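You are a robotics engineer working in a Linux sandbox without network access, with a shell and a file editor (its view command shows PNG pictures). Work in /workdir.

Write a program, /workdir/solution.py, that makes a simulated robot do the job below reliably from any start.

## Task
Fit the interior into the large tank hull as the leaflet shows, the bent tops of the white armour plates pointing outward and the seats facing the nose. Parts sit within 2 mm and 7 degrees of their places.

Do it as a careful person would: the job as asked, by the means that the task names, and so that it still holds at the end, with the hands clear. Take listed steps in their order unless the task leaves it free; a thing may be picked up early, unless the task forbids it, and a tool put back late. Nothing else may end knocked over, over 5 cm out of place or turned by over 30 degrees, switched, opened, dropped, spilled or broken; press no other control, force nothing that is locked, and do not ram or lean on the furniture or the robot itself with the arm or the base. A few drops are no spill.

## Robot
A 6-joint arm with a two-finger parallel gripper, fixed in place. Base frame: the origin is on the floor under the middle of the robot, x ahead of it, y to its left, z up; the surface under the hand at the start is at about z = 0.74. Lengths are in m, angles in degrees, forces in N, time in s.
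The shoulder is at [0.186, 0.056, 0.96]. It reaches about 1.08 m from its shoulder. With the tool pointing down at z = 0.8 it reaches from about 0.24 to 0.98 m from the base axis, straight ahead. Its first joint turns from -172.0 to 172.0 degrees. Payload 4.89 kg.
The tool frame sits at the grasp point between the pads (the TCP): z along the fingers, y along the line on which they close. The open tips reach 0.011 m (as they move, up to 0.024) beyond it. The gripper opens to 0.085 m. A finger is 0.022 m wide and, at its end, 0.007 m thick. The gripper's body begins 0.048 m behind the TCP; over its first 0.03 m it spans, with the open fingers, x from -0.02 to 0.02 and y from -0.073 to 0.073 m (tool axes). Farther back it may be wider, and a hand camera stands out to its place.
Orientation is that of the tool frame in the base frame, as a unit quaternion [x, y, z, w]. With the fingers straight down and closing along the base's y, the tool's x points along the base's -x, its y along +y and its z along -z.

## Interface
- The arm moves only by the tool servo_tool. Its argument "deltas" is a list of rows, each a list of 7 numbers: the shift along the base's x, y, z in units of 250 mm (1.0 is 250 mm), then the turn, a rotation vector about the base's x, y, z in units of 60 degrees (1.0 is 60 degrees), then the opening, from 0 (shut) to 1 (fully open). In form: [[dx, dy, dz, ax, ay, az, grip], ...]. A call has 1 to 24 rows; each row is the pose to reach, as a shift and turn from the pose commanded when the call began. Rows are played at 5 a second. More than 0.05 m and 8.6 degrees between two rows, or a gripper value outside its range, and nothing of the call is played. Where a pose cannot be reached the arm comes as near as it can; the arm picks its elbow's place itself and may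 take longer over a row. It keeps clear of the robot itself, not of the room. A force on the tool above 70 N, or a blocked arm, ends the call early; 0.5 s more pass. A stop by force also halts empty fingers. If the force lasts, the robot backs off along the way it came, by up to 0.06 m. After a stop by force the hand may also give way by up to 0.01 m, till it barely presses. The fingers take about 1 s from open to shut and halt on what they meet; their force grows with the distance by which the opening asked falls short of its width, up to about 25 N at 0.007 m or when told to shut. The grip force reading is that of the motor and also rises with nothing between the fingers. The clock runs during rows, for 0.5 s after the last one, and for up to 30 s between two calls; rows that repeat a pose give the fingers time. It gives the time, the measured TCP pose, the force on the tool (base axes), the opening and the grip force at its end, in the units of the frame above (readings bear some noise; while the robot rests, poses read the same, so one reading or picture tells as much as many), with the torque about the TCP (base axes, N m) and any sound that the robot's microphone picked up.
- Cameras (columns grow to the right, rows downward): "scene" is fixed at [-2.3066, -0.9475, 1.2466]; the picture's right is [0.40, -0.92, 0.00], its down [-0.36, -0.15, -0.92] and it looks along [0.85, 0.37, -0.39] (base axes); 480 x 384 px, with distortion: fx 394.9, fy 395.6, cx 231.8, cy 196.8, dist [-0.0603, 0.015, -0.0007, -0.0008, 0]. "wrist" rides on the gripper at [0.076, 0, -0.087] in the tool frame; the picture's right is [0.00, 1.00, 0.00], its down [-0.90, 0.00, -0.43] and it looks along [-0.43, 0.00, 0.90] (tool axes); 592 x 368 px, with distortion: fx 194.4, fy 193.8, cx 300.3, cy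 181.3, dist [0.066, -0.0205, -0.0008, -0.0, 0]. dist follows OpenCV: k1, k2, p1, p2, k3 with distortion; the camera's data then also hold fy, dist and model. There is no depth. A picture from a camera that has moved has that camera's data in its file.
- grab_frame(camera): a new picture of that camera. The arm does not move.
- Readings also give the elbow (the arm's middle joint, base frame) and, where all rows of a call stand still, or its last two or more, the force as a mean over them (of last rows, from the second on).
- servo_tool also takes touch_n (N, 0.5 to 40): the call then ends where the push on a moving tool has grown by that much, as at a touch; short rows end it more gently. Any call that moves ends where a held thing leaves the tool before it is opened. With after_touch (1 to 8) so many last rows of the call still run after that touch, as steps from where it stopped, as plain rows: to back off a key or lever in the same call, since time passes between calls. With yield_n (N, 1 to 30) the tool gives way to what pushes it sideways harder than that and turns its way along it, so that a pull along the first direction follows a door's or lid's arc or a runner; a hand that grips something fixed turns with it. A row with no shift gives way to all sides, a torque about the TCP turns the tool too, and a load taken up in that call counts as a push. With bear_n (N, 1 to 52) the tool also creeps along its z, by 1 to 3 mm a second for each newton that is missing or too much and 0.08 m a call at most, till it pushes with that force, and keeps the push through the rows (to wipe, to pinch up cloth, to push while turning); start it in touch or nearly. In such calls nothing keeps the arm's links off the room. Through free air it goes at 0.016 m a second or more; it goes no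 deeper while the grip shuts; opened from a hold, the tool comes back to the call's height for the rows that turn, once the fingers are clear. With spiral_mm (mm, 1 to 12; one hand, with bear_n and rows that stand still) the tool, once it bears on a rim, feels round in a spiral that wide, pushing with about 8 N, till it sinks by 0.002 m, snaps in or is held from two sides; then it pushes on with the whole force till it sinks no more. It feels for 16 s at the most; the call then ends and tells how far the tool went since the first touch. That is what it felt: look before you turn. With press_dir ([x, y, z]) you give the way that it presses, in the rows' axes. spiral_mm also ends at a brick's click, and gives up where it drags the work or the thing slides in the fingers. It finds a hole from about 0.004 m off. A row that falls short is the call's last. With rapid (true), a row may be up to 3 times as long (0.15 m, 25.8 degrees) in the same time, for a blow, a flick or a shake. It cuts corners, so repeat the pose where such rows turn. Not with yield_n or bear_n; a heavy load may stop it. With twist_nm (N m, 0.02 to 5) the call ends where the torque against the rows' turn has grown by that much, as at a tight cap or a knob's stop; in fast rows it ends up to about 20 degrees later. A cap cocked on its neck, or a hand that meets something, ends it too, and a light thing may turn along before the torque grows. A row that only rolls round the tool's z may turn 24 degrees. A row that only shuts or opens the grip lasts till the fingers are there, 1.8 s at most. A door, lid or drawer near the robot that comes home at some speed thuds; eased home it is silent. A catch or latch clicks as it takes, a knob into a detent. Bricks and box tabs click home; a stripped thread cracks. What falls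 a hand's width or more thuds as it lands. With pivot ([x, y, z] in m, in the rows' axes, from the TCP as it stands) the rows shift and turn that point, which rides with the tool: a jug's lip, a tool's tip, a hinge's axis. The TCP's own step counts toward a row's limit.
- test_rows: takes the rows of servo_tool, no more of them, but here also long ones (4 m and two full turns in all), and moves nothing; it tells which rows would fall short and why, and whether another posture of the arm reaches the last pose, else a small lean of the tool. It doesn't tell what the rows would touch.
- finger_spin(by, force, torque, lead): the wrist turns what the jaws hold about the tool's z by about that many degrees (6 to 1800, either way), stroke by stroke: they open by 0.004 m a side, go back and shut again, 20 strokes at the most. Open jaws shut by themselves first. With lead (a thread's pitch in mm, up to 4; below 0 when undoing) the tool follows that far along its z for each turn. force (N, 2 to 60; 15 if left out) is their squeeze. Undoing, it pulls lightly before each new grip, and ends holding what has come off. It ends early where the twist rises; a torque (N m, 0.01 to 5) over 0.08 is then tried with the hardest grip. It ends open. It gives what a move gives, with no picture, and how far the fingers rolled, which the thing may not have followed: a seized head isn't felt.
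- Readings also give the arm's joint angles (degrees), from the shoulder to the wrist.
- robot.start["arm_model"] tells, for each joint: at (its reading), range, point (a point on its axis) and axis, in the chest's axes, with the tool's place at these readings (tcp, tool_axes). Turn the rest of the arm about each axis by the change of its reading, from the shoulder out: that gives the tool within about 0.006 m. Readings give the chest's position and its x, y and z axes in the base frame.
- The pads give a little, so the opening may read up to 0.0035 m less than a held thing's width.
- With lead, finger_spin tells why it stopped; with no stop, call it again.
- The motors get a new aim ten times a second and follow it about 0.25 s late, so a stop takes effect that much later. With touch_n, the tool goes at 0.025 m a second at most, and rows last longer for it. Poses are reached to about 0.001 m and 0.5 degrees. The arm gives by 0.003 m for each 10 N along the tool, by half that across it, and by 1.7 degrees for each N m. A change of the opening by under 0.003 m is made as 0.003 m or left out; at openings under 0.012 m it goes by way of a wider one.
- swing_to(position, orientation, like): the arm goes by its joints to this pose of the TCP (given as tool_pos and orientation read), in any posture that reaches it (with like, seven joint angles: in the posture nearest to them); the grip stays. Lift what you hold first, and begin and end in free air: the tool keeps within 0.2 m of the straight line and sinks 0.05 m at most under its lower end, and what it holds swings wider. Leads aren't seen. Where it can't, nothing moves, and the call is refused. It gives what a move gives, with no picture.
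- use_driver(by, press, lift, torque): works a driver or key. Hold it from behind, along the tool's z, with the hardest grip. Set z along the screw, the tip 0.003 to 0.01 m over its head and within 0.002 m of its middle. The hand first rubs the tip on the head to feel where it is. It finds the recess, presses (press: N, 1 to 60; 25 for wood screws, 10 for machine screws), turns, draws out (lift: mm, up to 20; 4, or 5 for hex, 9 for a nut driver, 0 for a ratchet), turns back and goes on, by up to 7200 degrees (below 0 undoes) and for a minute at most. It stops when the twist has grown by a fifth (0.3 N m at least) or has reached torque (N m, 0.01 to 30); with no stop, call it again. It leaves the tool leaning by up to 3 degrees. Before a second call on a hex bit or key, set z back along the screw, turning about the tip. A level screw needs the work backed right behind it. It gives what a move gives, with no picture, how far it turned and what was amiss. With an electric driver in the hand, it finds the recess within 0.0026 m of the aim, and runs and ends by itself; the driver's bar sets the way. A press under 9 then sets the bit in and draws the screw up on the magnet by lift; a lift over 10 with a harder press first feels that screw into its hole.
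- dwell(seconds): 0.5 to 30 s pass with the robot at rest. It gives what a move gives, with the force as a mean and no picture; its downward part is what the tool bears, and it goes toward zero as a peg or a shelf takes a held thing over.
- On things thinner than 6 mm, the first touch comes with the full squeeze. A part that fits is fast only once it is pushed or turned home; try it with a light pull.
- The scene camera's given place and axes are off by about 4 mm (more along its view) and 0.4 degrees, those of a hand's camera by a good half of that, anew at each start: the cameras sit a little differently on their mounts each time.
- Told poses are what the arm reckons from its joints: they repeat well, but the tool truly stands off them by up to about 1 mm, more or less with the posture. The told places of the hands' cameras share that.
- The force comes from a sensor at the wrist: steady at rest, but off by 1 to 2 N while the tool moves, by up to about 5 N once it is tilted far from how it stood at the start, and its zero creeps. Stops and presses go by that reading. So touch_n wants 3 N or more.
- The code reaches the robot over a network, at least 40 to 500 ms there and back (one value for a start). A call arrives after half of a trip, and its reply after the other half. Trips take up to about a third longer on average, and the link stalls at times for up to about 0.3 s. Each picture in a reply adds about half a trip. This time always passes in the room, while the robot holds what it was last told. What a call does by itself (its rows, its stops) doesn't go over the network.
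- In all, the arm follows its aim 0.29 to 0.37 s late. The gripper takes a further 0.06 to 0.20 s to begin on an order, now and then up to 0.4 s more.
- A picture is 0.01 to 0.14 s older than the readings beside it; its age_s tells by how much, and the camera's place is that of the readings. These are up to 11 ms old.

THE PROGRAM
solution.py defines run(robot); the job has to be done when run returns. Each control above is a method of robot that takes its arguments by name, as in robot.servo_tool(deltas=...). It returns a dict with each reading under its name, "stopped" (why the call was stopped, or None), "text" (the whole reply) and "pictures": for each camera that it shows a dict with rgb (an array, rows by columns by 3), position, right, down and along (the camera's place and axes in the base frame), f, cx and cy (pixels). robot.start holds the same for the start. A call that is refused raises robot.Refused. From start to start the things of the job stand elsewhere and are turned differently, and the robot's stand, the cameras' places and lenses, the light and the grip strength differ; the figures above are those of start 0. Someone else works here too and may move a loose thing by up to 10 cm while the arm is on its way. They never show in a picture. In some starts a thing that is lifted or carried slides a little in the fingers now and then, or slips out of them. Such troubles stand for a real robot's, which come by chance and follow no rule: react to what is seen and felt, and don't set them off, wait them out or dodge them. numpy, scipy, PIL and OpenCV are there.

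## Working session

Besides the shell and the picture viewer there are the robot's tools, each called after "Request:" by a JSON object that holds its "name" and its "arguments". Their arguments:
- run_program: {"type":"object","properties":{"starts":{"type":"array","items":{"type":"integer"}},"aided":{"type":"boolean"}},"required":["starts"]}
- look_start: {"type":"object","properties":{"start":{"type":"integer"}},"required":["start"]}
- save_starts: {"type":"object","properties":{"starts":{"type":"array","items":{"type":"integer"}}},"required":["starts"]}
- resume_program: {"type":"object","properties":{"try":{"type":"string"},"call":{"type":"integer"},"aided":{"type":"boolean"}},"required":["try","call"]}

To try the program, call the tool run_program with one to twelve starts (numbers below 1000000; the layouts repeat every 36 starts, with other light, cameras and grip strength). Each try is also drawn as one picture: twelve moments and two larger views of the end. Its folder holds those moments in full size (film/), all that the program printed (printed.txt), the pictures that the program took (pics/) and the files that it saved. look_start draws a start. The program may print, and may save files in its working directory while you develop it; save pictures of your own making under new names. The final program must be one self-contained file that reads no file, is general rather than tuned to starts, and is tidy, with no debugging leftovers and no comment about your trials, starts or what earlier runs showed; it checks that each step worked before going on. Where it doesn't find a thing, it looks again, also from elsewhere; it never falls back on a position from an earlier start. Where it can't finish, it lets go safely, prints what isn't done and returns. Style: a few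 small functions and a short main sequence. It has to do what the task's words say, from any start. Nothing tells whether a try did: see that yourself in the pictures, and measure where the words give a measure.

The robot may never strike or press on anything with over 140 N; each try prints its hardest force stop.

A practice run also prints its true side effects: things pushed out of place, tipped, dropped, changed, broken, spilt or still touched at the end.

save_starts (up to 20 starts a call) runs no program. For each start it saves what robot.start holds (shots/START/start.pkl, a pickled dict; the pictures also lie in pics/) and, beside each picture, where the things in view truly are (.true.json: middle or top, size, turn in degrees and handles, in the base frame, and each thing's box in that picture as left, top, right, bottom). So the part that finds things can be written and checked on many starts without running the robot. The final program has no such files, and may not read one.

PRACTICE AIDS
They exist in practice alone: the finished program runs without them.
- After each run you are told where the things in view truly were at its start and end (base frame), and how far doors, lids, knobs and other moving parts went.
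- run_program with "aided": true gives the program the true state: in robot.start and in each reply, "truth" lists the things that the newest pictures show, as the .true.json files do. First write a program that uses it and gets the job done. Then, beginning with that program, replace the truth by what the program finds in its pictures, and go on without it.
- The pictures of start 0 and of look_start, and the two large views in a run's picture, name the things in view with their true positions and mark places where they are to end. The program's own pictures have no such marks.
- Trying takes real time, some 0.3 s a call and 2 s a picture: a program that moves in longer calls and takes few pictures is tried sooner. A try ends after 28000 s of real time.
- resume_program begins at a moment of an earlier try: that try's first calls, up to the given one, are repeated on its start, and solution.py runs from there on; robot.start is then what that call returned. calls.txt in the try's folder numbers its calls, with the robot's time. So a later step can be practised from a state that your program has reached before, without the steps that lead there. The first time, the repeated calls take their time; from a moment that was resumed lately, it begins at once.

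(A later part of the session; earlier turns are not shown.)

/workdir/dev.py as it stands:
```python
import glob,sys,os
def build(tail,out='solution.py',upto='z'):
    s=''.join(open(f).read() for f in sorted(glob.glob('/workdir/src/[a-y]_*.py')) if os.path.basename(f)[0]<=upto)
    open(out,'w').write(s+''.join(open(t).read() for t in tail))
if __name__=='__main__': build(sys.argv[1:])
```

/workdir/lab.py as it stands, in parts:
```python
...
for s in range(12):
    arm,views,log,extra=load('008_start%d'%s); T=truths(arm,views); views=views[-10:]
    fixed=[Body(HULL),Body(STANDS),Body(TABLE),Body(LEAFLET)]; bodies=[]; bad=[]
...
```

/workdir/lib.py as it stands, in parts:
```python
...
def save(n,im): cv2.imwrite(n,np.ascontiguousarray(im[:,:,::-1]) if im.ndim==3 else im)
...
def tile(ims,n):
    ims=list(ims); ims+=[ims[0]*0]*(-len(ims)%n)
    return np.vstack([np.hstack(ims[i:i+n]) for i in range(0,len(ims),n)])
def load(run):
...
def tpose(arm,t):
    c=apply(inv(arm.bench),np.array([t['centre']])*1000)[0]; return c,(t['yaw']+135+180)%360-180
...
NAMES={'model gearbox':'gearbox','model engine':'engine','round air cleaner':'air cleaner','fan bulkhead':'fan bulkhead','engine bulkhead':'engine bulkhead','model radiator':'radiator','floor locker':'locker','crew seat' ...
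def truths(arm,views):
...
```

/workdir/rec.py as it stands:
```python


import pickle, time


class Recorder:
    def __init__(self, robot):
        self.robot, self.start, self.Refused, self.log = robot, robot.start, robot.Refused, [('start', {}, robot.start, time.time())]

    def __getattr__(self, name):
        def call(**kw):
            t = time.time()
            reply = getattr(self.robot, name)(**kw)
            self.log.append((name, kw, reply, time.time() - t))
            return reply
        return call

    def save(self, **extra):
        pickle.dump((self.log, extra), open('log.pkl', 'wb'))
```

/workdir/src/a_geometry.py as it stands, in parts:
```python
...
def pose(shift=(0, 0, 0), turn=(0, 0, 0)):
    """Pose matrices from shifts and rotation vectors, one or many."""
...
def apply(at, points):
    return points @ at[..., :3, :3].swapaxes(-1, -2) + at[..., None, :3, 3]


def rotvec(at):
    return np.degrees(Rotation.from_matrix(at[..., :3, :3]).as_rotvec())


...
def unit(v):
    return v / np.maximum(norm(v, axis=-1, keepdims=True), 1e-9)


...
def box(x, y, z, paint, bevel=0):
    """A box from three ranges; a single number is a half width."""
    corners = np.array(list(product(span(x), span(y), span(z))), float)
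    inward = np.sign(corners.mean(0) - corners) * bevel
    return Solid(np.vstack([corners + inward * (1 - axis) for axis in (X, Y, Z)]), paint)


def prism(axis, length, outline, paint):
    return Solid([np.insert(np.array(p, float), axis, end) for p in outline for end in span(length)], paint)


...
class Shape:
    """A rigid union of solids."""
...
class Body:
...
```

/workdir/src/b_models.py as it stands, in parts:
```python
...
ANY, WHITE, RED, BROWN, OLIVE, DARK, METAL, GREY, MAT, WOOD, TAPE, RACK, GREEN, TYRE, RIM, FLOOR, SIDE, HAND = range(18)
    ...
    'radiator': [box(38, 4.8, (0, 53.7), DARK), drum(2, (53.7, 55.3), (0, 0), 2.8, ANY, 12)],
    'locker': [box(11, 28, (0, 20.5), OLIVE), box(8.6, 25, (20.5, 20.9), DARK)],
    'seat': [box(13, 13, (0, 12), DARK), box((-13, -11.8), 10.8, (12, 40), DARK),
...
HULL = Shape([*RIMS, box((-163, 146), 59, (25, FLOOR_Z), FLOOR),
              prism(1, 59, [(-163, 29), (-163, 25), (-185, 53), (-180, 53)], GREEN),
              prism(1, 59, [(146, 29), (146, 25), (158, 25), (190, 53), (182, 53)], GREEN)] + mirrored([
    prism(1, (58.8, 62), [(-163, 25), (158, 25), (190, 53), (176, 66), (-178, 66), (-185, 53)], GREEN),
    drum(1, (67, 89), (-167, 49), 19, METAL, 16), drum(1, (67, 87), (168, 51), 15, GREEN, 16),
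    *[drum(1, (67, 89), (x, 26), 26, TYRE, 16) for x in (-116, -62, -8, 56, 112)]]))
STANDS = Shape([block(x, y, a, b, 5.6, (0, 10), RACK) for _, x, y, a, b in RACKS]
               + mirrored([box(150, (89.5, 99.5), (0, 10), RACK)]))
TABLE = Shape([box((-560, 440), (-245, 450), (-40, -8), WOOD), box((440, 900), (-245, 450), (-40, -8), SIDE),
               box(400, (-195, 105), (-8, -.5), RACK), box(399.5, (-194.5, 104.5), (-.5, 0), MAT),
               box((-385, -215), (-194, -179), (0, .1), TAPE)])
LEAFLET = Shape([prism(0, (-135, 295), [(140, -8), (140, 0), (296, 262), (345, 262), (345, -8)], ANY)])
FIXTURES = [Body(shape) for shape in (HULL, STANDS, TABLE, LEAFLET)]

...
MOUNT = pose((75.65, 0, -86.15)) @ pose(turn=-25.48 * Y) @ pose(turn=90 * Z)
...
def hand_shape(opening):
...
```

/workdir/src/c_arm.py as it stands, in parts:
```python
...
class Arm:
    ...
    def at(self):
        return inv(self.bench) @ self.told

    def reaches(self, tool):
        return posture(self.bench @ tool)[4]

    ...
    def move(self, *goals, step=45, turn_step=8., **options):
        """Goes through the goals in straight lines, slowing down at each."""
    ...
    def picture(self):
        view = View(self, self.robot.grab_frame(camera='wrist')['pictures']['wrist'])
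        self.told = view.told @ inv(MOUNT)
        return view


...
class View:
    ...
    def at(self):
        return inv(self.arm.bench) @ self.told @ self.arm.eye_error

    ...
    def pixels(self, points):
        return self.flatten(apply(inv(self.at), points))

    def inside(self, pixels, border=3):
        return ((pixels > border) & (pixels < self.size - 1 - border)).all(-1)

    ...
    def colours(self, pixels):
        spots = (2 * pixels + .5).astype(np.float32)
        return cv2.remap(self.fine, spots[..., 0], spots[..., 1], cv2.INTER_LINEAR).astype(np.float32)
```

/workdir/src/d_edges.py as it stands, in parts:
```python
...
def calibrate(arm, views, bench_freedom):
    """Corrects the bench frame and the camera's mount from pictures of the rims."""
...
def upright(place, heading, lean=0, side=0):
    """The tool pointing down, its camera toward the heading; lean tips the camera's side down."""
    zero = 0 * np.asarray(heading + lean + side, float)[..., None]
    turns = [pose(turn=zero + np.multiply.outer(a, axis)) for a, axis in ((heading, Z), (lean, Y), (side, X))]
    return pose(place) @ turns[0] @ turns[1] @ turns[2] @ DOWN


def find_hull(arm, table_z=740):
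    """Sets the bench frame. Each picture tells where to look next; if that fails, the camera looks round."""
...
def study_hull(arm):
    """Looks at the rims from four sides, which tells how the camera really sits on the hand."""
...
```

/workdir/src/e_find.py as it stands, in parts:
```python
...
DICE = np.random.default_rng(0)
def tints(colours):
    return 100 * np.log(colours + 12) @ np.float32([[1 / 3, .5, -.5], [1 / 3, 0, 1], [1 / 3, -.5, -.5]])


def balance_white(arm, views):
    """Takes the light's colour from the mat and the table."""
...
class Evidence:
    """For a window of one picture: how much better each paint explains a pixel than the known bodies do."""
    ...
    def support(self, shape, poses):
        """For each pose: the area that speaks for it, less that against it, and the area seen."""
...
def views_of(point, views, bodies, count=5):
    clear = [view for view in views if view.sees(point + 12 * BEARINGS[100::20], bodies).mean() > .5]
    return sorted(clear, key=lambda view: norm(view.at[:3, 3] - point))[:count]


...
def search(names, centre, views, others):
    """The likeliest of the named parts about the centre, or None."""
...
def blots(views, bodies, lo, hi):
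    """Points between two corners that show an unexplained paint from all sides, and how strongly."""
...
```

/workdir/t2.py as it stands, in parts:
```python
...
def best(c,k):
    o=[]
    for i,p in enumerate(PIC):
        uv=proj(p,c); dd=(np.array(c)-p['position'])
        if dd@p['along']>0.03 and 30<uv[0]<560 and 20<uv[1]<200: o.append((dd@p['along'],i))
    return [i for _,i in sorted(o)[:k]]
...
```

```bash
cd /workdir; cat src/e_find.py lib.py tf.py
```

```text
# ---------------------------------------------------------------- finding the parts by their paints

DICE = np.random.default_rng(0)


def tints(colours):
    return 100 * np.log(colours + 12) @ np.float32([[1 / 3, .5, -.5], [1 / 3, 0, 1], [1 / 3, -.5, -.5]])


def balance_white(arm, views):
    """Takes the light's colour from the mat and the table."""
    spots = DICE.uniform((-400, -240, 0), (400, 135, 0), (1500, 3))
    spots[:, 2] = ground(spots)
    seen = [(tints(view.colours(view.pixels(spots[None])))[0], view.sees(spots, FIXTURES)) for view in views]
    arm.cast_of_light = np.mean([np.median(np.vstack([tint[k & (spots[:, 2] == z)] for tint, k in seen]), 0)
                                 for z in (0, -8)], 0)


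def ground(points):
    """The height of table, mat or hull floor under the points."""
    x, y, z = np.moveaxis(points, -1, 0)
    height = np.where((np.abs(x) < 400) & (np.abs(y + 45) < 150), 0., -8.)
    return np.where((np.abs(x + 8) < 160) & (np.abs(y) < 60) & (z > 15), FLOOR_Z, height)


class Evidence:
    """For a window of one picture: how much better each paint explains a pixel than the known bodies do."""

    def __init__(self, view, bodies, centre=None, half=80, cell=1.2):
        self.at, self.f, self.size = view.at, view.f / 2, view.size // 2
        if centre is not None:
            sight = centre - self.at[:3, 3]
            self.at = nudged(self.at, 0, unit(np.cross(self.at[:3, 2], sight)) * angle(self.at[:3, 2], sight))
            self.f, self.size = norm(sight) / cell, np.full(2, int(2 * half / cell))
        grid = np.stack(np.meshgrid(*map(np.arange, self.size)), -1)
        rays = np.dstack([(grid - self.size / 2 + .5) / self.f, np.ones(grid.shape[:2])]) @ self.at[:3, :3].T
        pixels = view.flatten(1000 * rays @ view.at[:3, :3])
        depth, paint = cast(self.at[:3, 3], rays.reshape(-1, 3), [*bodies, view.hand])
        paint, tint = paint.reshape(grid.shape[:2]), tints(view.colours(pixels)) - view.arm.cast_of_light
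        fit = {p: -np.log(np.prod(c[3:])) - 3.5 * np.log1p((((tint - c[:3]) / c[3:]) ** 2).sum(-1) / 4)
               for p, c in PAINTS.items()}
        fit[ANY] = fit[HAND] = np.max(list(fit.values()), 0)
        fit[SIDE] = np.max([fit[WOOD], fit[FLOOR]], 0)
        near = {p: cv2.dilate(np.uint8(paint == p), np.ones((3, 3))) > 0 for p in np.unique(paint)}
        known = np.max([np.where(mask, fit[p], -99) for p, mask in near.items()], 0)
        border = np.sum(list(near.values()), 0) > 1
        self.gain = np.float32([np.clip((fit[p] - known) / 3, -1, np.where(border, .2, 1)) for p in range(GREY + 1)])
        self.gain[ANY], self.gain[METAL] = 0, np.maximum(self.gain[METAL], -.25)
        hidden = near.get(HAND, False) | ~view.inside(pixels, 6)
        hidden[[0, -1]] = hidden[:, [0, -1]] = True
        self.depth = np.where(hidden, 0, depth.reshape(paint.shape)).astype(np.float32).ravel()

    def lookup(self, local):
        """For points in the window's frame (coordinates first): their pixels' numbers, and whether they show."""
        scale = self.f / np.maximum(local[2], 1)
        column, row = (np.clip(local[k] * scale + self.size[k] / 2, 0, self.size[k] - 1).astype(np.int32) for k in (0, 1))
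        index = row * self.size[0] + column
        return index, local[2] < self.depth[index] + 3 * (self.depth[index] > 0)

    def support(self, shape, poses):
        """For each pose: the area that speaks for it, less that against it, and the area seen."""
        step = round(shape.radius ** .5 * .8)
        points, area, paint = shape.skin(step)
        local = np.float32(inv(self.at) @ poses)
        eye = -np.einsum('nji,nj->ni', local[:, :3, :3], local[:, :3, 3]) - shape.middle
        weight = np.float32(np.maximum(unit(eye) @ area.T, 0)) * shape.exposure(step)[(eye @ BEARINGS.T).argmax(1)]
        index, shows = self.lookup(local[:, :3].swapaxes(0, 1) @ np.float32([*points.T, np.ones(len(points))]))
        weight *= shows
        return np.array([(weight * self.gain.ravel()[index + paint * self.depth.size]).sum(1), weight.sum(1)])


def views_of(point, views, bodies, count=5):
    clear = [view for view in views if view.sees(point + 12 * BEARINGS[100::20], bodies).mean() > .5]
    return sorted(clear, key=lambda view: norm(view.at[:3, 3] - point))[:count]


def grounded(shape, poses, sink=False):
    """The poses lifted out of the ground, and how far they hover over it."""
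    points = apply(poses, shape.skin(8)[0])
    hover = (points[..., 2] - ground(points)).min(1)
    poses[:, 2, 3] -= hover if sink else np.minimum(hover, 0)
    return poses, np.maximum(hover, 0) * (not sink)


def climb(shape, poses, evidence, rounds):
    """Keeps the best poses and shakes them, ever more gently, toward where the paints fit."""
    def merit(trials):
        trials, hover = grounded(shape, trials)
        support = np.mean([e.support(shape, trials)[0] for e in evidence], 0)
        return support - np.abs(support) * np.minimum(hover, 15) / 100

    score = merit(poses)
    for keep, tries, size in rounds:
        order, middles = np.argsort(-score)[:600], apply(poses, shape.middle[None])[:, 0]
        kept = []
        while len(order) and len(kept) < keep:
            kept.append(order[0])
            alike = np.einsum('nij,ij->n', poses[order, :3, :3], poses[order[0], :3, :3]) > 2.85
            order = order[~alike | (norm(middles[order] - middles[order[0]], axis=1) > 10)]
        shake = DICE.normal(size=(2, len(kept), tries, 3)) * size * DICE.uniform(.3, 1, (len(kept), tries, 1))
        shake[:, :, 0] = 0
        pivots = middles[kept, None]
        trials = pose(pivots + shake[0] * (1, 1, .5), shake[1] * (1.5, 1.5, 2)) @ pose(-pivots) @ poses[kept, None]
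        scores = merit(trials.reshape(-1, 4, 4)).reshape(len(kept), tries)
        poses, score = trials[np.arange(len(kept)), scores.argmax(1)], scores.max(1)
    return poses[np.argsort(-score)]


class Sighting(Body):
    """A part fitted to its edges, with how well paints and edges bear it out."""

    def __init__(self, name, at, views, evidence, others, rounds=((2.5, 0), (1.5, 0), (1, 0)), **limits):
        body, self.edges, _ = fit_edges(views, Body(SHAPES[name], at), others, rounds, **limits)
        super().__init__(body.shape, body.at)
        support, self.seen = np.mean([e.support(self.shape, self.at[None]) for e in evidence], 0)[:, 0]
        sunk = (gap(apply(self.at, self.shape.skin(8)[0]), others, 1, (RACK, RIM)) < -2.5).mean()
        self.name, self.paints = name, support / max(self.seen, self.shape.radius ** 2 / 5)
        self.merit = support * (.2 + self.edges) ** 2 * max(1 - 5 * sunk, 0)
        self.trust = min(self.paints + .1, self.edges) - 3 * sunk


def search(names, centre, views, others):
    """The likeliest of the named parts about the centre, or None."""
    views = views_of(centre, views, others)
    evidence, found = [Evidence(view, others, centre) for view in views], []
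    for name in names if views else ():
        shape = SHAPES[name]
        rests, count = shape.rests(), 2500
        poses = (pose(centre + DICE.normal(size=(count, 3)) * shape.radius / 3.5, np.outer(DICE.uniform(0, 360, count), Z))
                 @ rests[DICE.integers(len(rests), size=count)] @ pose(-shape.middle))
        poses = climb(shape, grounded(shape, poses, sink=True)[0], evidence, [(60, 16, 7), (40, 16, 5), (30, 16, 4)])
        found.append((np.mean([e.support(shape, poses[:1])[0] for e in evidence]), name, poses))
    sightings = []
    for support, name, poses in found:
        if support > max(50, .6 * max(f[0] for f in found)):
            poses = climb(SHAPES[name], poses, evidence, [(20, 24, 4), (12, 30, 3), (8, 40, 2), (6, 40, 1.2)])
            sightings += [Sighting(name, at, views, evidence, others) for at in poses]
    return max(sightings, key=lambda s: s.merit, default=None)


def blots(views, bodies, lo, hi):
    """Points between two corners that show an unexplained paint from all sides, and how strongly."""
    grid = np.stack(np.meshgrid(np.arange(lo[0], hi[0], 5.), np.arange(lo[1], hi[1], 5.), (0, 12, 26, 42, 60)), -1)
    total, count = np.zeros(grid.shape[:3] + (DARK + 1,)), np.zeros(grid.shape[:3] + (1,))
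    for view in views:
        evidence = Evidence(view, bodies)
        local = apply(inv(evidence.at), grid)
        index, shows = evidence.lookup(np.moveaxis(local, -1, 0))
        weight = (shows * (250 / np.maximum(norm(local, axis=-1), 150)) ** 2)[..., None]
        total, count = total + weight * evidence.gain[:DARK + 1].reshape(DARK + 1, -1).T[index], count + weight
    strength = cv2.GaussianBlur(np.maximum(total / (count + .3), 0).reshape(*grid.shape[:2], -1), (0, 0), 1.2)
    strength = strength.reshape(-1, DARK + 1)
    strong = strength.sum(1) > .25
    return grid.reshape(-1, 3)[strong], strength[strong]


def find_parts(names, views, known, lo=(-500, -250), hi=(520, 200)):
    """Looks for the named parts in the racks, then wherever the pictures show something unexplained."""
    names, found = list(names), []
    for name, x, y, *_ in RACKS:
        others, centre = FIXTURES + known + found, np.array([x, y, 30.])
        near = views_of(centre, views, others) if name in names else []
        if near:
            evidence = [Evidence(view, others, centre) for view in near]
            poses = pose((x, y, 0), [0 * Z, 180 * Z])
            poses = climb(SHAPES[name], poses, evidence, [(2, 40, 2), (2, 40, 1)])
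            best = max((Sighting(name, at, near, evidence, others) for at in poses), key=lambda s: s.merit)
            if best.trust > .45 and norm(best.at[:3, 3] - (x, y, 0)) < 4:
                found.append(best)
                names.remove(name)
    points, strength = blots(views, FIXTURES + known + found, lo, hi)
    for enough in (.62, .45):
        untried = np.ones(len(points), bool)
        for _ in range(2 * len(names) + 3):
            untried &= gap(points, found, 13) > 12 if len(points) else False
            wanted = np.isin(np.arange(DARK + 1), [solid.paint for name in names for solid in SHAPES[name].solids])
            if (untried * (strength @ wanted)).max(initial=0) < .25:
                break
            centre = points[(untried * (strength @ wanted)).argmax()]
            close = norm(points - centre, axis=1) < 25
            amounts = strength[close & untried].sum(0) * wanted
            paints = np.flatnonzero(amounts > .3 * amounts.max())
            best = search([n for n in dict.fromkeys(names) if any(s.paint in paints for s in SHAPES[n].solids)],
                          centre, views, FIXTURES + known + found)
            if best and best.trust > enough:
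                found.append(best)
                names.remove(best.name)
                close &= norm(points - centre, axis=1) < 8
            untried &= ~close
    return found
import os; os.environ["OMP_NUM_THREADS"]=os.environ["OPENBLAS_NUM_THREADS"]="1"
import glob,pickle,json,time,sys,os
for _f in sorted(glob.glob('/workdir/src/[a-y]_*.py')): exec(compile(open(_f).read(),_f,'exec'))
np.set_printoptions(precision=2,suppress=True,linewidth=170)
def save(n,im): cv2.imwrite(n,np.ascontiguousarray(im[:,:,::-1]) if im.ndim==3 else im)
class Fake:
    def __init__(s,start): s.start=start
def overlay(view,bodies,others=(),half=50,zoom=4,centre=None,gain=1.0,col=(0,255,0)):
    c=view.pixels((bodies[0].middle if centre is None else np.array(centre,float))[None])[0]
    n=int(2*half*zoom); g=(np.arange(n)+.5)/zoom-half
    px=np.stack(np.meshgrid(g+c[0],g+c[1]),-1); sp=(2*px+.5).astype(np.float32)
    im=cv2.remap(view.fine,sp[...,0],sp[...,1],cv2.INTER_CUBIC); im=(255*(im/255.)**(1/gain)).astype(np.uint8)
    for b in bodies:
        P,D,A,B,_=b.shape.outline(1.5); eye=apply(inv(b.at),view.at[None,:3,3])[0]
        fa=((eye-P)*A).sum(1)>0; fb=((eye-P)*B).sum(1)>0
        k=(fa^fb)|((fa|fb)&((A*B).sum(1)<.65)); Pw=apply(b.at,P[k]); Pw=Pw[view.sees(Pw,[*bodies,*others])]
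        for q in (view.pixels(Pw)-c+half)*zoom-.5:
            if abs(q).max()<1e4: cv2.circle(im,tuple(np.round(q*16).astype(int).tolist()),10,col,-1,cv2.LINE_AA,4)
    return im
def tile(ims,n):
    ims=list(ims); ims+=[ims[0]*0]*(-len(ims)%n)
    return np.vstack([np.hstack(ims[i:i+n]) for i in range(0,len(ims),n)])
def load(run):
    log,extra=pickle.load(open('runs/%s/log.pkl'%run,'rb'))
    arm=Arm(Fake(log[0][2])); views=[]
    for n,(name,kw,r,t) in enumerate(log[1:]):
        if name=='grab_frame':
            v=View(arm,r['pictures']['wrist']); v.reading=arm.told; v.truth=r.get('truth'); v.call=n+1; views.append(v)
        elif 'tool_pos' in r: arm.note(r)
    arm.bench=extra.get('bench',np.eye(4)); arm.eye_error=extra.get('eye',np.eye(4))
    return arm,views,log,extra
def load6():
    L=pickle.load(open('runs/006_start0/log.pkl','rb'))
    st=pickle.load(open('shots/0/start.pkl','rb')); arm=Arm(Fake(st)); views=[View(arm,l['pictures']['wrist']) for l in L]
    arm.bench,arm.eye_error=pickle.load(open('cal6.pkl','rb'))
    return arm,views
def true_bench(run,T):
    t=[t for t in T if t['name']=='engine bulkhead'][0]; b=pose((0,0,748),-135*Z)
    p=np.array(t['centre'])*1000-b[:3,:3]@(245,25,0); uv=np.round(p@b[:3,:3]/10)*10; b[:2,3]=(b[:3,:3]@uv)[:2]; return b

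def tpose(arm,t):
    c=apply(inv(arm.bench),np.array([t['centre']])*1000)[0]; return c,(t['yaw']+135+180)%360-180
def closest(views,c,k=6,maxrow=215):
    o=[]
    for i,v in enumerate(views):
        l=apply(inv(v.at),np.array([c],float))[0]; p=v.flatten(l)
        if l[2]>30 and 25<p[0]<567 and 15<p[1]<maxrow: o.append((l[2],i))
    return [i for _,i in sorted(o)[:k]]
def closeup(view,centre,half=45,n=440,gain=1.,bodies=(),others=()):
    """virtual camera aimed at centre; half in mm at that distance"""
    eye=view.at[:3,3]; c=np.array(centre,float); d=unit(c-eye); ex=np.cross(d,Z)
    ex=unit(ex if norm(ex)>.15 else view.at[:3,0]-d*(d@view.at[:3,0])); ey=np.cross(d,ex)
    g=((np.arange(n)+.5)/n*2-1)*half; P=c+g[None,:,None]*ex+g[:,None,None]*ey
    sp=(2*view.pixels(P)+.5).astype(np.float32); im=cv2.remap(view.fine,sp[...,0],sp[...,1],cv2.INTER_CUBIC); im=(255*(im/255.)**(1/gain)).astype(np.uint8)
    for b in bodies:
        P,D,A,B,_=b.shape.outline(1.5); e=apply(inv(b.at),eye[None])[0]
        fa=((e-P)*A).sum(1)>0; fb=((e-P)*B).sum(1)>0
        k=(fa^fb)|((fa|fb)&((A*B).sum(1)<.65)); Pw=apply(b.at,P[k]); Pw=Pw[view.sees(Pw,[*bodies,*others])]-eye
        q=(np.c_[Pw@ex,Pw@ey]/(Pw@d)[:,None]*norm(c-eye)/half+1)/2*n-.5
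        for a in q:
            if abs(a).max()<1e4: cv2.circle(im,tuple(np.round(a*16).astype(int).tolist()),12,(0,255,0),-1,cv2.LINE_AA,4)
    return im
NAMES={'model gearbox':'gearbox','model engine':'engine','round air cleaner':'air cleaner','fan bulkhead':'fan bulkhead','engine bulkhead':'engine bulkhead','model radiator':'radiator','floor locker':'locker','crew seat':'seat','long inner armour plate':'long plate','medium inner armour plate':'medium plate','short inner armour plate':'short plate'}
def truths(arm,views):
    out=[]
    for v in views[::-1]:
        for t in v.truth or []:
            if t['name'] in NAMES:
                c,y=tpose(arm,t); n=NAMES[t['name']]
                if not any(o[0]==n and norm(o[1]-c)<4 for o in out): out.append((n,c,y,t['tilt']))
    return out
from lib import *
ALL=[s[0] for s in SOCKETS]+['air cleaner']
def test(run,verbose=False):
    arm,views,log,extra=load(run); calibrate(arm,views[-14:],(5,5,1.5,2)); T=truths(arm,views); views=views[-10:]; print(arm.bench[:3,3],rotvec(arm.bench)[2].round(2),end=' ')
    t=time.time(); balance_white(arm,views); F=find_parts(ALL,views,[]); t=time.time()-t
    bad=0; used=set(); worst=[0,0,1,1]
    for f in F:
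        c=[(norm(f.middle-x[1]),i) for i,x in enumerate(T) if x[0]==f.name]; d,i=min(c) if c else (99,0); x=T[i]
        tilt=float(angle(f.at[:3,2],Z)); ok=d<2.5 and abs(min(tilt,180-tilt)-min(x[3],180-x[3]))<5
        if d<15: used.add(i)
        if ok: worst=[max(worst[0],d),max(worst[1],abs(tilt-x[3])),min(worst[2],f.paints),min(worst[3],f.edges)]
        if verbose or not ok: print('   ',f.name,f.middle.round(),'d %.1f tilt %.0f/%.0f paints %.2f edges %.2f'%(d,tilt,x[3],f.paints,f.edges),'' if ok else 'BAD')
    for i,x in enumerate(T):
        if i not in used: print('    MISSED',x[0],x[1].round(),x[3])
    print(run,len(F),'%.0fs'%t,np.round(worst,2),flush=True)
    pickle.dump([(f.name,f.at) for f in F],open('runs/%s/found.pkl'%run,'wb'))
    return arm,views,F,T
if __name__=='__main__':
    for r in sys.argv[1:]: test(r if '_' in r else '008_start'+r,len(sys.argv)==2)
```

```bash
cd /workdir; cat > t.py <<'E'
from lib import *
arm,views,log,extra=load('008_start4'); calibrate(arm,views[-14:],(5,5,1.5,2))
ims=[cv2.resize(v.fine,(592,368),interpolation=cv2.INTER_AREA) for v in views[-10:]]
save('v/a.png',tile(ims[:9],3))
for x in truths(arm,views): print(x[0],x[1].round(),round(x[2]),x[3])
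print([ (t['name'],tpose(arm,t), t.get('size')) for v in views for t in v.truth if t['name'] not in NAMES][:12])
print(arm.bench, inv(arm.bench)[:3,3])
E
python3 t.py
```

```text
gearbox [-336.  -32.   27.] -84 0
engine [-385. -130.   31.] -54 0
air cleaner [ 340. -127.    7.] 166 0
fan bulkhead [-246.   25.   28.] 0 0
engine bulkhead [244.  25.  28.] 0 0
radiator [-336.   21.   29.] 0 0
locker [452. -13.   3.] 86 0
seat [356.  44.  23.] 118 0
long plate [-191. -159.   29.] -180 5
medium plate [ 267. -149.    7.] 46 90
short plate [-148. -211.    5.] 13 100
locker [457.  90.   3.] 72 0
seat [341. 102.  23.] 55 0
long plate [  40. -146.   29.] 0 4
medium plate [  35. -208.    5.] -87 91
short plate [ 153. -131.   14.] -166 103
radiator [-336.   75.   29.] 0 0Traceback (most recent call last):
  File "/workdir/t.py", line 6, in <module>
    print([ (t['name'],tpose(arm,t), t.get('size')) for v in views for t in v.truth if t['name'] not in NAMES][:12])
                       ~~~~~^^^^^^^
  File "/workdir/lib.py", line 42, in tpose
    c=apply(inv(arm.bench),np.array([t['centre']])*1000)[0]; return c,(t['yaw']+135+180)%360-180
                                                                       ~^^^^^^^
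KeyError: 'yaw'
```

View /workdir/v/a.png

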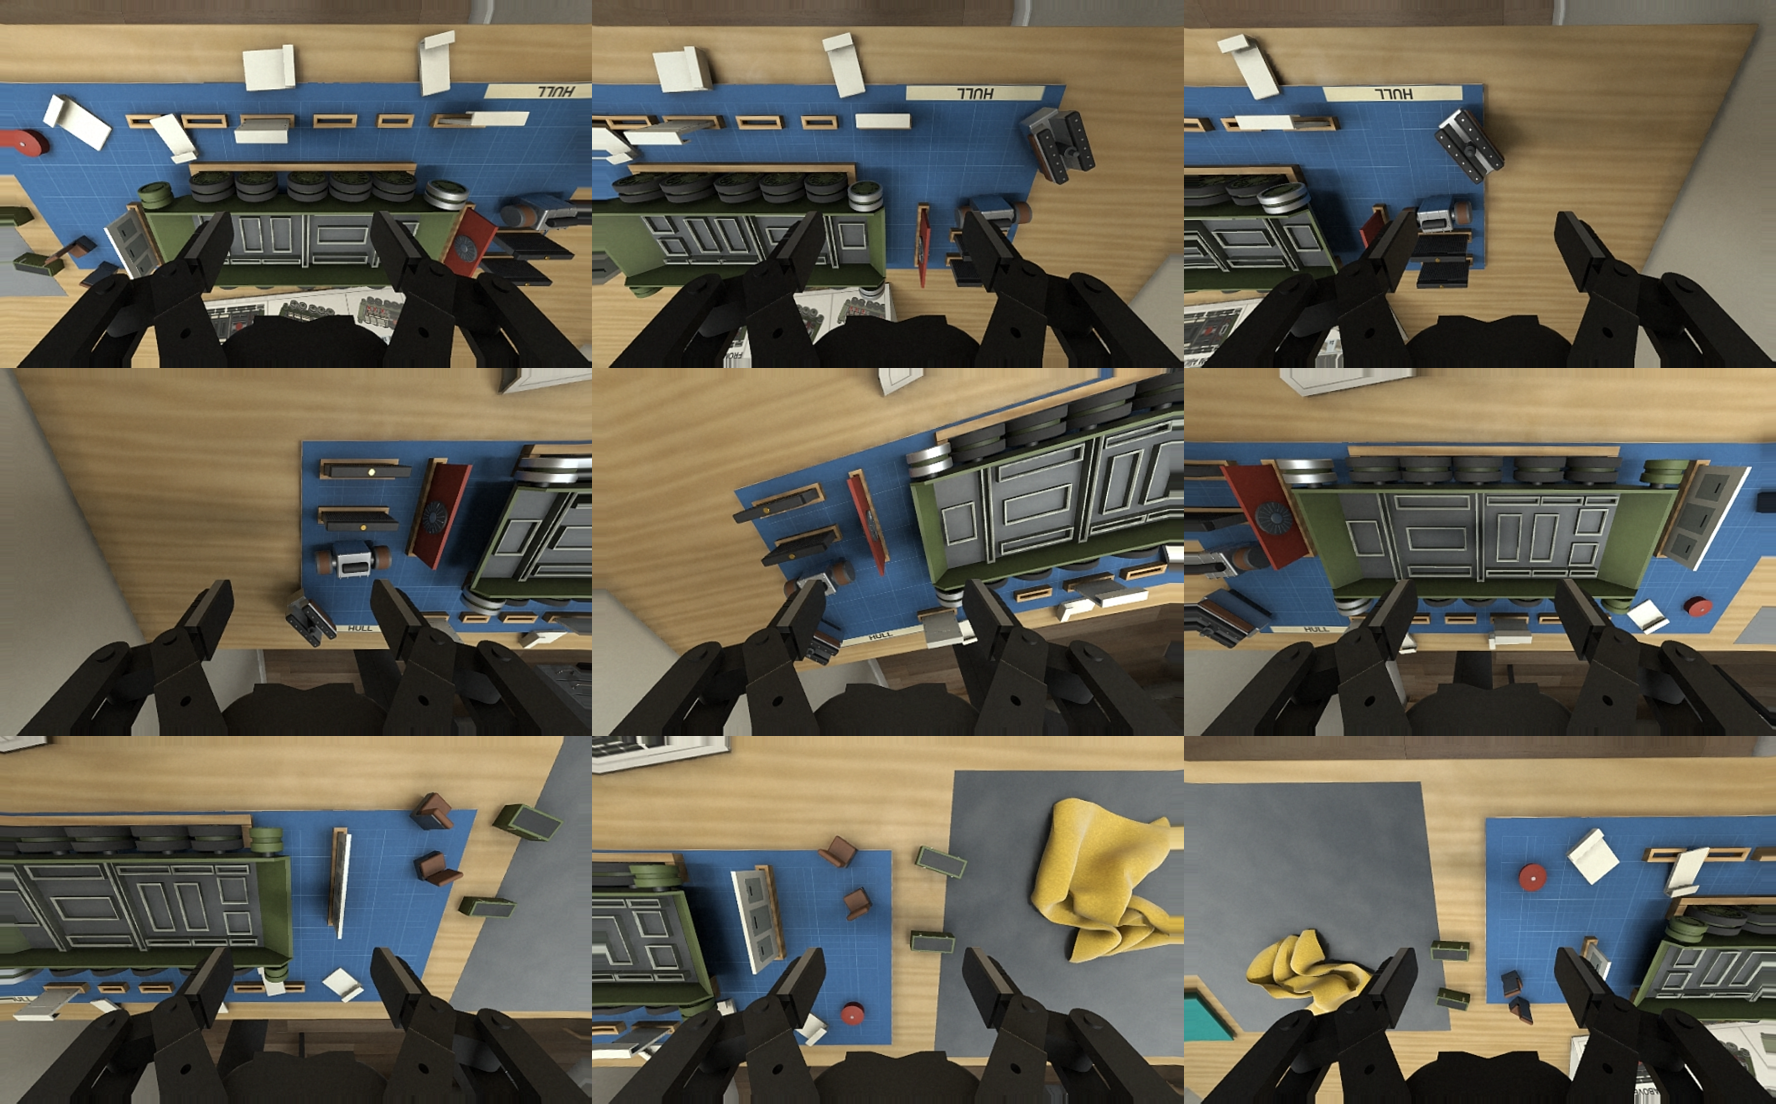

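```bash
cd /workdir; cat > t.py <<'E'
from lib import *
arm,views,log,extra=load('008_start4'); calibrate(arm,views[-14:],(5,5,1.5,2)); T=truths(arm,views); views=views[-10:]
print(arm.bench, inv(arm.bench)[:3,3])
print({t['name']:t for v in views for t in v.truth if t['name'] not in NAMES})
balance_white(arm,views)
pts,st=blots(views,FIXTURES,(-500,-250),(520,200))
for n,c,_,_ in T:
    k=norm(pts-c,axis=1)<25
    print(n,c.round(),k.sum(),st[k].max(0,initial=0).round(2))
    if n=='locker':
        s=search(['locker'],c,views,FIXTURES); print('  ',s and (s.middle,s.paints,s.edges,s.merit))
        for v in views_of(c,views,FIXTURES):
            p=v.pixels(np.array([[c+(0,0,10),c+(0,-11,0),c+(0,11,0),c+(50,40,-11)]])); print((tints(v.colours(p))-arm.cast_of_light).round().tolist())
E
python3 t.py
```

```text
[[  -0.71    0.71    0.    515.13]
 [  -0.71   -0.71    0.   -587.42]
 [   0.      0.      1.    747.34]
 [   0.      0.      0.      1.  ]] [ -50.53 -779.66 -747.34]
{'large tank hull': {'name': 'large tank hull', 'centre': [0.516, -0.587, 0.783], 'size': [0.38, 0.178, 0.07], 'yaw': -135.0, 'tilt': 0, 'foot_top_z': [0.748, 0.818]}, 'hull project board': {'name': 'hull project board', 'centre': [0.484, -0.555, 0.75], 'size': [0.8, 0.3, 0.02], 'yaw': -135.0, 'tilt': 0, 'foot_top_z': [0.74, 0.76]}, 'duster': {'name': 'duster', 'centre': [0.084, -1.091, 0.756], 'corners': [[0.02, -1.016, 0.743], [-0.016, -1.095, 0.76], [0.106, -1.198, 0.743], [0.208, -1.111, 0.742]], 'top_z': 0.801, 'own_corners': [[-0.002, -1.096, 0.741], [0.02, -1.016, 0.743], [0.158, -1.139, 0.741], [0.081, -1.186, 0.741]], 'lies_open': 0.27}}
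gearbox [-336.  -32.   27.] 135 [0.   0.86 0.05 0.57 0.53 0.86]
engine [-385. -130.   31.] 172 [0.   0.88 0.02 0.64 0.71 0.89]
air cleaner [ 340. -127.    7.] 179 [0.   0.1  0.87 0.89 0.87 0.89]
fan bulkhead [-246.   25.   28.] 123 [0.   0.38 0.41 0.54 0.45 0.63]
engine bulkhead [244.  25.  28.] 112 [0.   0.58 0.   0.12 0.24 0.59]
radiator [-336.   21.   29.] 138 [0.   0.53 0.   0.23 0.27 0.59]
locker [452. -13.   3.] 12 [0.   0.09 0.   0.   0.34 0.12]
   (array([452.8 , -13.83,   1.69]), np.float32(0.30122957), np.float64(0.7847619047619048), np.float64(462.4183038407029))
[[[-26.0, 3.0, -5.0], [-24.0, 4.0, -5.0], [-104.0, 29.0, 15.0], [-17.0, 1.0, -5.0]]]
[[[-28.0, 5.0, -5.0], [-82.0, 26.0, 19.0], [-29.0, 5.0, -6.0], [4.0, 2.0, -4.0]]]
[[[-31.0, 3.0, -5.0], [-36.0, 5.0, -2.0], [-89.0, 27.0, 12.0], [2.0, 3.0, -4.0]]]
[[[-33.0, 5.0, -4.0], [-85.0, 27.0, 18.0], [-34.0, 5.0, -6.0], [11.0, 3.0, -4.0]]]
seat [356.  44.  23.] 167 [0.   0.72 0.52 0.62 0.67 0.86]
long plate [-191. -159.   29.] 94 [0.   0.61 0.   0.   0.   0.42]
medium plate [ 267. -149.    7.] 182 [0.   0.91 0.   0.71 0.55 0.91]
short plate [-148. -211.    5.] 128 [0.   0.88 0.   0.29 0.21 0.58]
locker [457.  90.   3.] 2 [0.   0.   0.   0.   0.23 0.05]
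   (array([457.68,  89.61,   2.26]), np.float32(0.2902467), np.float64(0.8430335097001763), np.float64(476.2366987108822))
[[[-18.0, 3.0, -5.0], [5.0, 15.0, 11.0], [3.0, 17.0, 9.0], [-7.0, 3.0, -4.0]]]
[[[-34.0, 4.0, -5.0], [-77.0, 26.0, 16.0], [-39.0, 3.0, -3.0], [3.0, 4.0, -4.0]]]
[[[-44.0, 4.0, -6.0], [-87.0, 27.0, 21.0], [-40.0, 5.0, -5.0], [14.0, 3.0, -4.0]]]
[[[-42.0, 5.0, -3.0], [-77.0, 23.0, 16.0], [-38.0, 9.0, 6.0], [31.0, 4.0, -3.0]]]
seat [341. 102.  23.] 122 [0.   0.5  0.32 0.63 0.49 0.64]
long plate [  40. -146.   29.] 132 [0.   0.7  0.   0.36 0.29 0.69]
medium plate [  35. -208.    5.] 154 [0.   0.88 0.   0.2  0.17 0.64]
short plate [ 153. -131.   14.] 183 [0.   0.86 0.   0.71 0.55 0.86]
radiator [-336.   75.   29.] 105 [0.   0.58 0.   0.2  0.1  0.64]
```

```bash
cd /workdir; ls shots | tr '\n' ' '; ls shots/17 shots/17/pics; cat > t.py <<'E'
from lib import *
import json
for s in sorted(int(x) for x in os.listdir('shots')):
    T=[]
    for f in glob.glob('shots/%d/pics/*.true.json'%s):
        j=json.load(open(f)); T+= j if isinstance(j,list) else j.get('things',[])
    T=list({(t['name'],tuple(t['centre'])):t for t in T}.values())
    h=[t for t in T if t['name']=='large tank hull']
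    if not h: print(s,'nohull',len(T)); continue
    b=pose((*np.array(h[0]['centre'][:2])*1000,748),-135*Z)
    o=[]
    for t in T:
        c=apply(inv(b),np.array([t['centre']])*1000)[0]
        if t['name'] in NAMES and (c[1]>100 or abs(c[0])>430 or c[1]<-215): o.append('%s(%d,%d,%d t%d)'%(NAMES[t['name']],*c,t['tilt']))
        if 'leaf' in t['name']: o.append('LEAF %s %s %s'%(c.round(),t.get('yaw'),t.get('size')))
    print(s,len(T),'base',inv(b)[:2,3].round(),' '.join(o))
E
python3 t.py
```

```text
0 1 10 11 12 13 14 15 16 17 18 19 2 20 21 22 23 24 25 26 27 28 29 3 30 31 32 33 34 35 4 5 6 7 8 9 shots/17:
pics
start.pkl

shots/17/pics:
000_scene.json
000_scene.png
000_scene.true.json
000_wrist.json
000_wrist.png
000_wrist.true.json
0 nohull 16
1 nohull 16
2 16 base [  -1. -630.] locker(457,-86,2 t0) seat(456,4,14 t0)
3 nohull 15
4 nohull 16
5 nohull 16
6 nohull 16
7 nohull 15
8 nohull 14
9 nohull 15
10 nohull 16
11 nohull 15
12 nohull 16
13 nohull 16
14 nohull 16
15 nohull 16
16 16 base [-150. -680.] seat(243,132,5 t90)
17 nohull 16
18 nohull 15
19 nohull 14
20 nohull 16
21 nohull 16
22 nohull 16
23 nohull 16
24 nohull 16
25 nohull 16
26 nohull 14
27 nohull 16
28 nohull 16
29 nohull 11
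30 nohull 16
31 nohull 16
32 nohull 16
33 16 base [-100. -680.] seat(440,-77,14 t0)
34 nohull 13
35 nohull 16
```

```bash
cd /workdir; cat > lay.py <<'E'
from lib import *
import json
LAY={}
for s in range(36):
    T=[]
    for f in glob.glob('shots/%d/pics/*.true.json'%s):
        j=json.load(open(f)); T+= j if isinstance(j,list) else j.get('things',[])
    T=list({(t['name'],tuple(t['centre'])):t for t in T}.values())
    b=pose((0,0,748),-135*Z)
    for nm,xy in (('engine bulkhead',(245,25,0)),('fan bulkhead',(-245,25,0)),('large tank hull',(0,0,0))):
        h=[t for t in T if t['name']==nm]
        if h:
            p=np.array(h[0]['centre'])*1000-b[:3,:3]@xy; uv=np.round(p@b[:3,:3]/10)*10; b[:2,3]=(b[:3,:3]@uv)[:2]; break
    LAY[s]=(b,[(NAMES[t['name']],apply(inv(b),np.array([t['centre']])*1000)[0],(t['yaw']+135+180)%360-180,t['tilt']) for t in T if t['name'] in NAMES])
if __name__=='__main__':
  for s,(b,P) in LAY.items():
    print(s,len(P),'base',inv(b)[:2,3].round(),' '.join('%s(%d,%d,%d t%d)'%(n,*c,t) for n,c,y,t in P if c[1]>100 or abs(c[0])>430 or c[1]<-215))
E
python3 lay.py
```

```text
0 16 base [ -50. -680.] locker(388,120,8 t11) seat(449,-98,14 t0) locker(448,61,2 t0)
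1 16 base [-150. -730.] locker(451,-88,2 t0) seat(458,11,14 t0)
2 15 base [   0. -630.] locker(458,-86,2 t0) seat(457,4,14 t0)
3 15 base [  -0. -730.] gearbox(-393,-237,9 t90) locker(458,-20,2 t0) seat(339,121,17 t23) seat(439,54,14 t0)
4 16 base [ -50. -780.] locker(453,-13,2 t0) locker(457,89,2 t0) seat(341,101,22 t0)
5 16 base [-200. -730.] seat(441,58,14 t0)
6 16 base [ -50. -730.] engine(-286,119,22 t0) seat(459,-29,14 t0)
7 15 base [-100. -730.] 
8 13 base [-100. -680.] locker(340,119,8 t11) seat(439,95,14 t0)
9 15 base [ -50. -730.] locker(323,118,8 t13) seat(455,96,14 t0)
10 16 base [ -50. -680.] seat(313,136,5 t90)
11 15 base [ -50. -730.] locker(444,-2,2 t0)
12 16 base [-100. -680.] locker(455,39,2 t0) locker(406,109,9 t14)
13 16 base [ -50. -830.] seat(440,-31,14 t0)
14 16 base [  -0. -780.] locker(454,-65,2 t0) seat(446,115,14 t0) locker(455,17,2 t0)
15 16 base [-100. -630.] engine(-451,-69,13 t74) locker(458,47,2 t0) locker(399,111,9 t14)
16 14 base [-150. -680.] seat(243,132,5 t90)
17 16 base [  -0. -730.] locker(439,54,2 t0) short plate(-65,135,-2 t90)
18 15 base [ -50. -780.] locker(455,-117,2 t0)
19 14 base [  -0. -680.] 
20 16 base [-100. -680.] seat(446,-62,14 t0) locker(333,121,8 t11) seat(440,46,14 t0)
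21 16 base [-100. -780.] locker(452,20,2 t0) locker(391,114,9 t13)
22 16 base [-200. -780.] 
23 16 base [ -50. -630.] seat(268,125,14 t0)
24 16 base [-150. -680.] seat(434,107,5 t90) locker(449,-57,2 t0)
25 16 base [  -0. -680.] engine(-453,-57,13 t74) locker(448,-104,2 t0) seat(342,145,5 t90) locker(305,116,8 t13)
26 14 base [ -50. -780.] engine(-448,-55,13 t74) locker(378,118,8 t13) locker(446,-87,2 t0)
27 16 base [-100. -780.] locker(440,-43,2 t0) seat(454,14,14 t0) seat(452,89,14 t0)
28 16 base [ -50. -680.] seat(456,-74,14 t0)
29 11 base [-150. -730.] engine(-443,-77,13 t74)
30 16 base [ -50. -780.] seat(461,29,14 t0) locker(438,98,2 t0) seat(442,-108,14 t0)
31 16 base [  -0. -730.] locker(444,-116,2 t0)
32 16 base [ -50. -730.] locker(326,128,3 t90)
33 15 base [-100. -680.] seat(440,-76,14 t0)
34 13 base [-200. -780.] gearbox(-453,15,9 t90)
35 16 base [ -50. -780.] locker(439,-91,2 t0)
```

```bash
cd /workdir; cat > t.py <<'E'
from lib import *
ims=[]
for s in range(12):
    arm,views,log,extra=load('008_start%d'%s); views=views[-10:]
    g=np.stack(np.meshgrid(np.arange(-480,520,1.25),np.arange(260,60,-1.25)),-1); P=np.dstack([g,np.full(g.shape[:2],-8.)])
    im=np.zeros(g.shape[:2]+(3,),np.uint8); best=np.full(g.shape[:2],1e9)
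    for v in views[3:8]:
        px=v.pixels(P); d=np.abs(P[...,0]-v.at[0,3])+1e6*(~v.inside(px))
        k=d<best; im[k]=v.colours(px)[k]; best[k]=d[k]
    for x in range(-400,501,100): cv2.line(im,(int((x+480)/1.25),150),(int((x+480)/1.25),160),(255,0,0))
    for y in (140,200): cv2.line(im,(0,int((260-y)/1.25)),(800,int((260-y)/1.25)),(255,0,0))
    cv2.putText(im,str(s),(5,20),0,.7,(255,0,0),2); ims.append(im)
save('v/a.png',tile(ims,2))
E
python3 t.py
```

```text
(no output)
```

View /workdir/v/a.png

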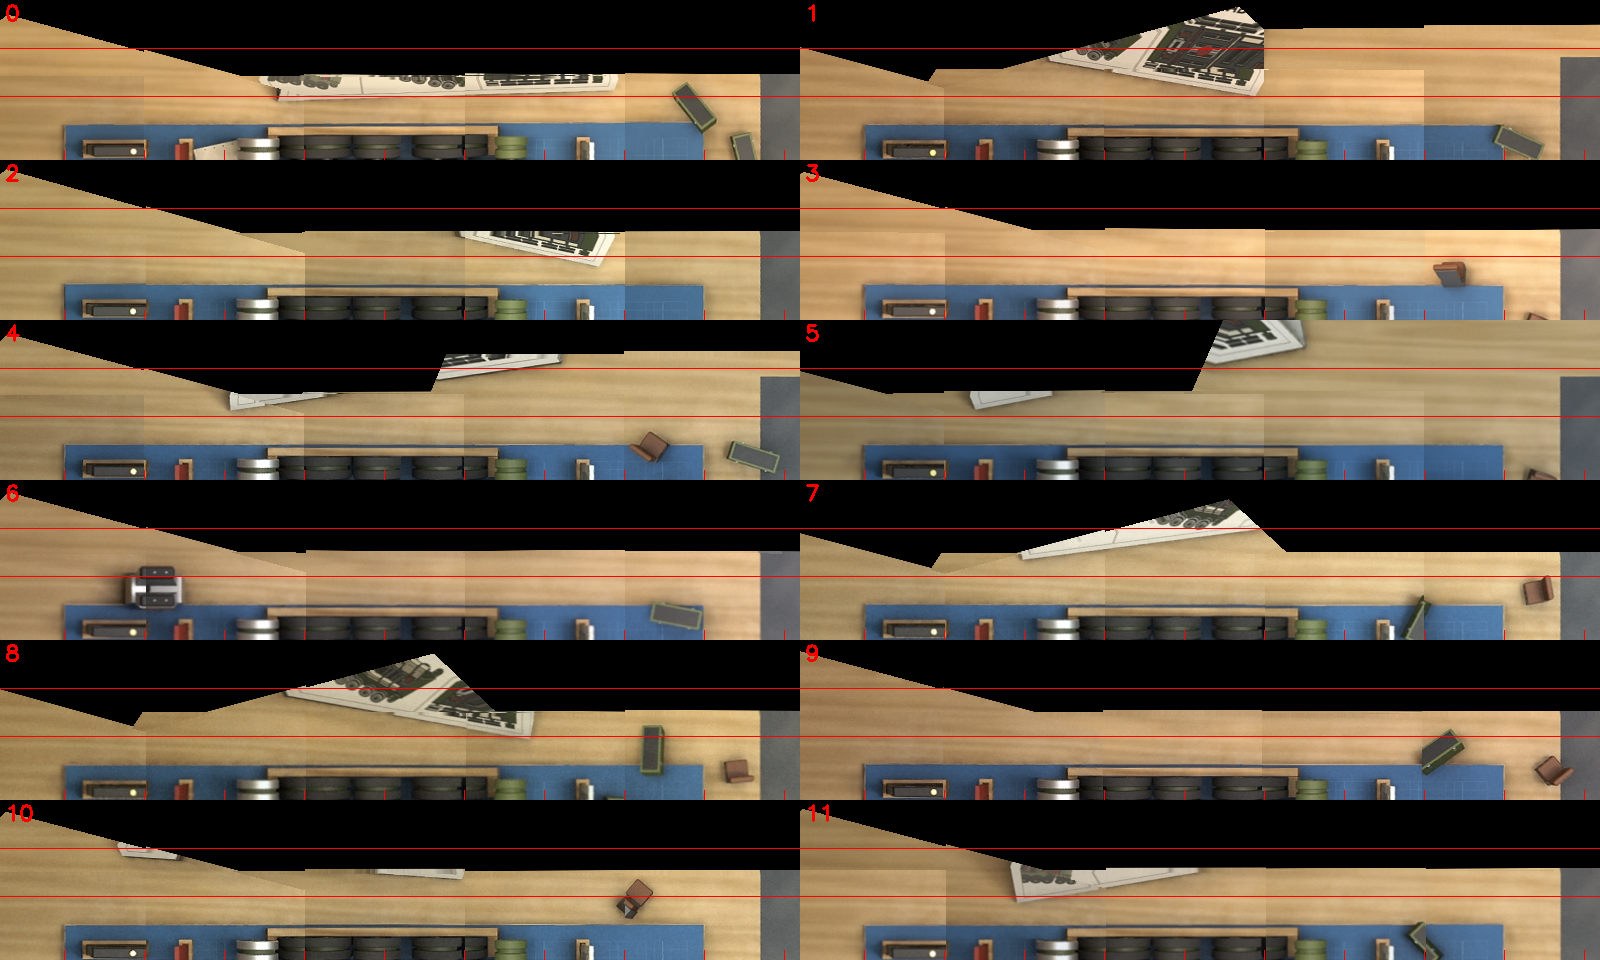

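```bash
cd /workdir; python3 - <<'E'
import re
p='src/b_models.py'; s=open(p).read()
s=s.replace("box(8.6, 25, (20.5, 20.9), DARK)]","box(8.6, 25, (20.5, 20.9), GREY)]")
s=s.replace("box((-560, 440), (-245, 450), (-40, -8), WOOD), box((440, 900), (-245, 450), (-40, -8), SIDE)","box((-700, 468), (-245, 600), (-40, -8), WOOD), box((468, 900), (-245, 600), (-40, -8), SIDE)")
s=s.replace("""LEAFLET = Shape([prism(0, (-135, 295), [(140, -8), (140, 0), (296, 262), (345, 262), (345, -8)], ANY)])
FIXTURES = [Body(shape) for shape in (HULL, STANDS, TABLE, LEAFLET)]""","""FIXTURES = [Body(shape) for shape in (HULL, STANDS, TABLE)]
SHEET = Shape([prism(0, 211, [(0, 0), (8, 0), (152, 264), (160, 264)], WHITE)])
LEAFLET = Shape([prism(0, 217, [(-6, 0), (-6, 8), (150, 272), (205, 272), (205, 0)], ANY)])""")
open(p,'w').write(s)
p='src/e_find.py'; s=open(p).read()
s=s.replace('''def views_of(''','''def find_leaflet(views):
    evidence, best = [Evidence(view, FIXTURES) for view in views], pose((0, 200, -8))
    for size in (80, 50, 25, 12, 6, 3):
        shake = DICE.normal(size=(300, 3)) * size
        trials = best @ pose(shake * (1, .5, 0), shake * (0, 0, .15))
        best = trials[np.sum([e.support(SHEET, trials)[0] for e in evidence], 0).argmax()]
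    return Body(LEAFLET, best)


def views_of(''')
open(p,'w').write(s)
E
cat > m_touch.py <<'E'


def run(robot):
    robot = Recorder(robot)
    arm = Arm(robot)
    try:
        find_hull(arm)
        views = study_hull(arm)
        stations = [(x, -190, -90, 0) for x in (0, -200, -400)] + [(x, 90, 90, 0) for x in (-400, -200)] + [(-120, 40, 90, -35), (120, 40, 90, -35)] + [(x, 90, 90, 0) for x in (0, 200, 400)] + [(x, -190, -90, 0) for x in (400, 200)]
        for x, y, heading, lean in stations:
            options = [(abs(h) + abs(l) + back, h, l, back) for h in range(-90, 91, 15) for l in (0, -10, 10, -20) for back in (0, 30, 60, 90, 120, 150)]
            for _, h, l, back in sorted(options):
                tool = upright((0, 0, 0), heading + h, l + lean)
                eye = np.array([x, y, 250.]) + back * unit(inv(arm.bench)[:3, 3] * (1, 1, 0) - (x, y, 0))
                tool[:3, 3] = eye - (tool @ MOUNT)[:3, 3]
                if arm.reaches(tool):
                    break
            ok = arm.move(tool)
            views.append(arm.picture())
        calibrate(arm, views, (5, 5, 1.5, 2))
        print(arm.bench[:3, 3].round(1), rotvec(arm.bench).round(2))
        for opening, heading, lean, place in ((0, 0, 0, (-58, 0, 29)), (40, 0, 0, (-58, 0, 29)), (0, 90, 0, (-58, 0, 29)), (13, 180, 0, (-143, 0, 29)), (13, 0, 0, (200, 10, 0)), (40, 90, -45, (330, -50, 0))):
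            arm.grip = opening
            tool = upright(place, heading, lean)
            low = apply(tool, hand_shape(opening).corners)[:, 2].min() - place[2]
            tool = pose(-low * Z) @ tool
            arm.move(pose((130 - place[2]) * Z) @ tool)
            arm.move(pose(8 * Z) @ tool)
            f0 = arm.force
            print('above', (arm.at - tool)[:3, 3].round(2), arm.opening)
            ok = arm.move(pose(-5 * Z) @ tool, step=1, touch_n=3)
            print(opening, heading, lean, ok, (arm.at - tool)[:3, 3].round(2), (arm.force - f0).round(1), robot.log[-1][2]['text'][:400].replace('\n', ' | '))
            arm.move(pose((130 - place[2]) * Z) @ tool)
    finally:
        robot.save(bench=arm.bench, eye=arm.eye_error)
        for name in ('servo_tool', 'grab_frame'):
            print(name, [round(l[3], 1) for l in robot.log if l[0] == name])
E
python3 dev.py rec.py m_touch.py
```

```text
(no output)
```

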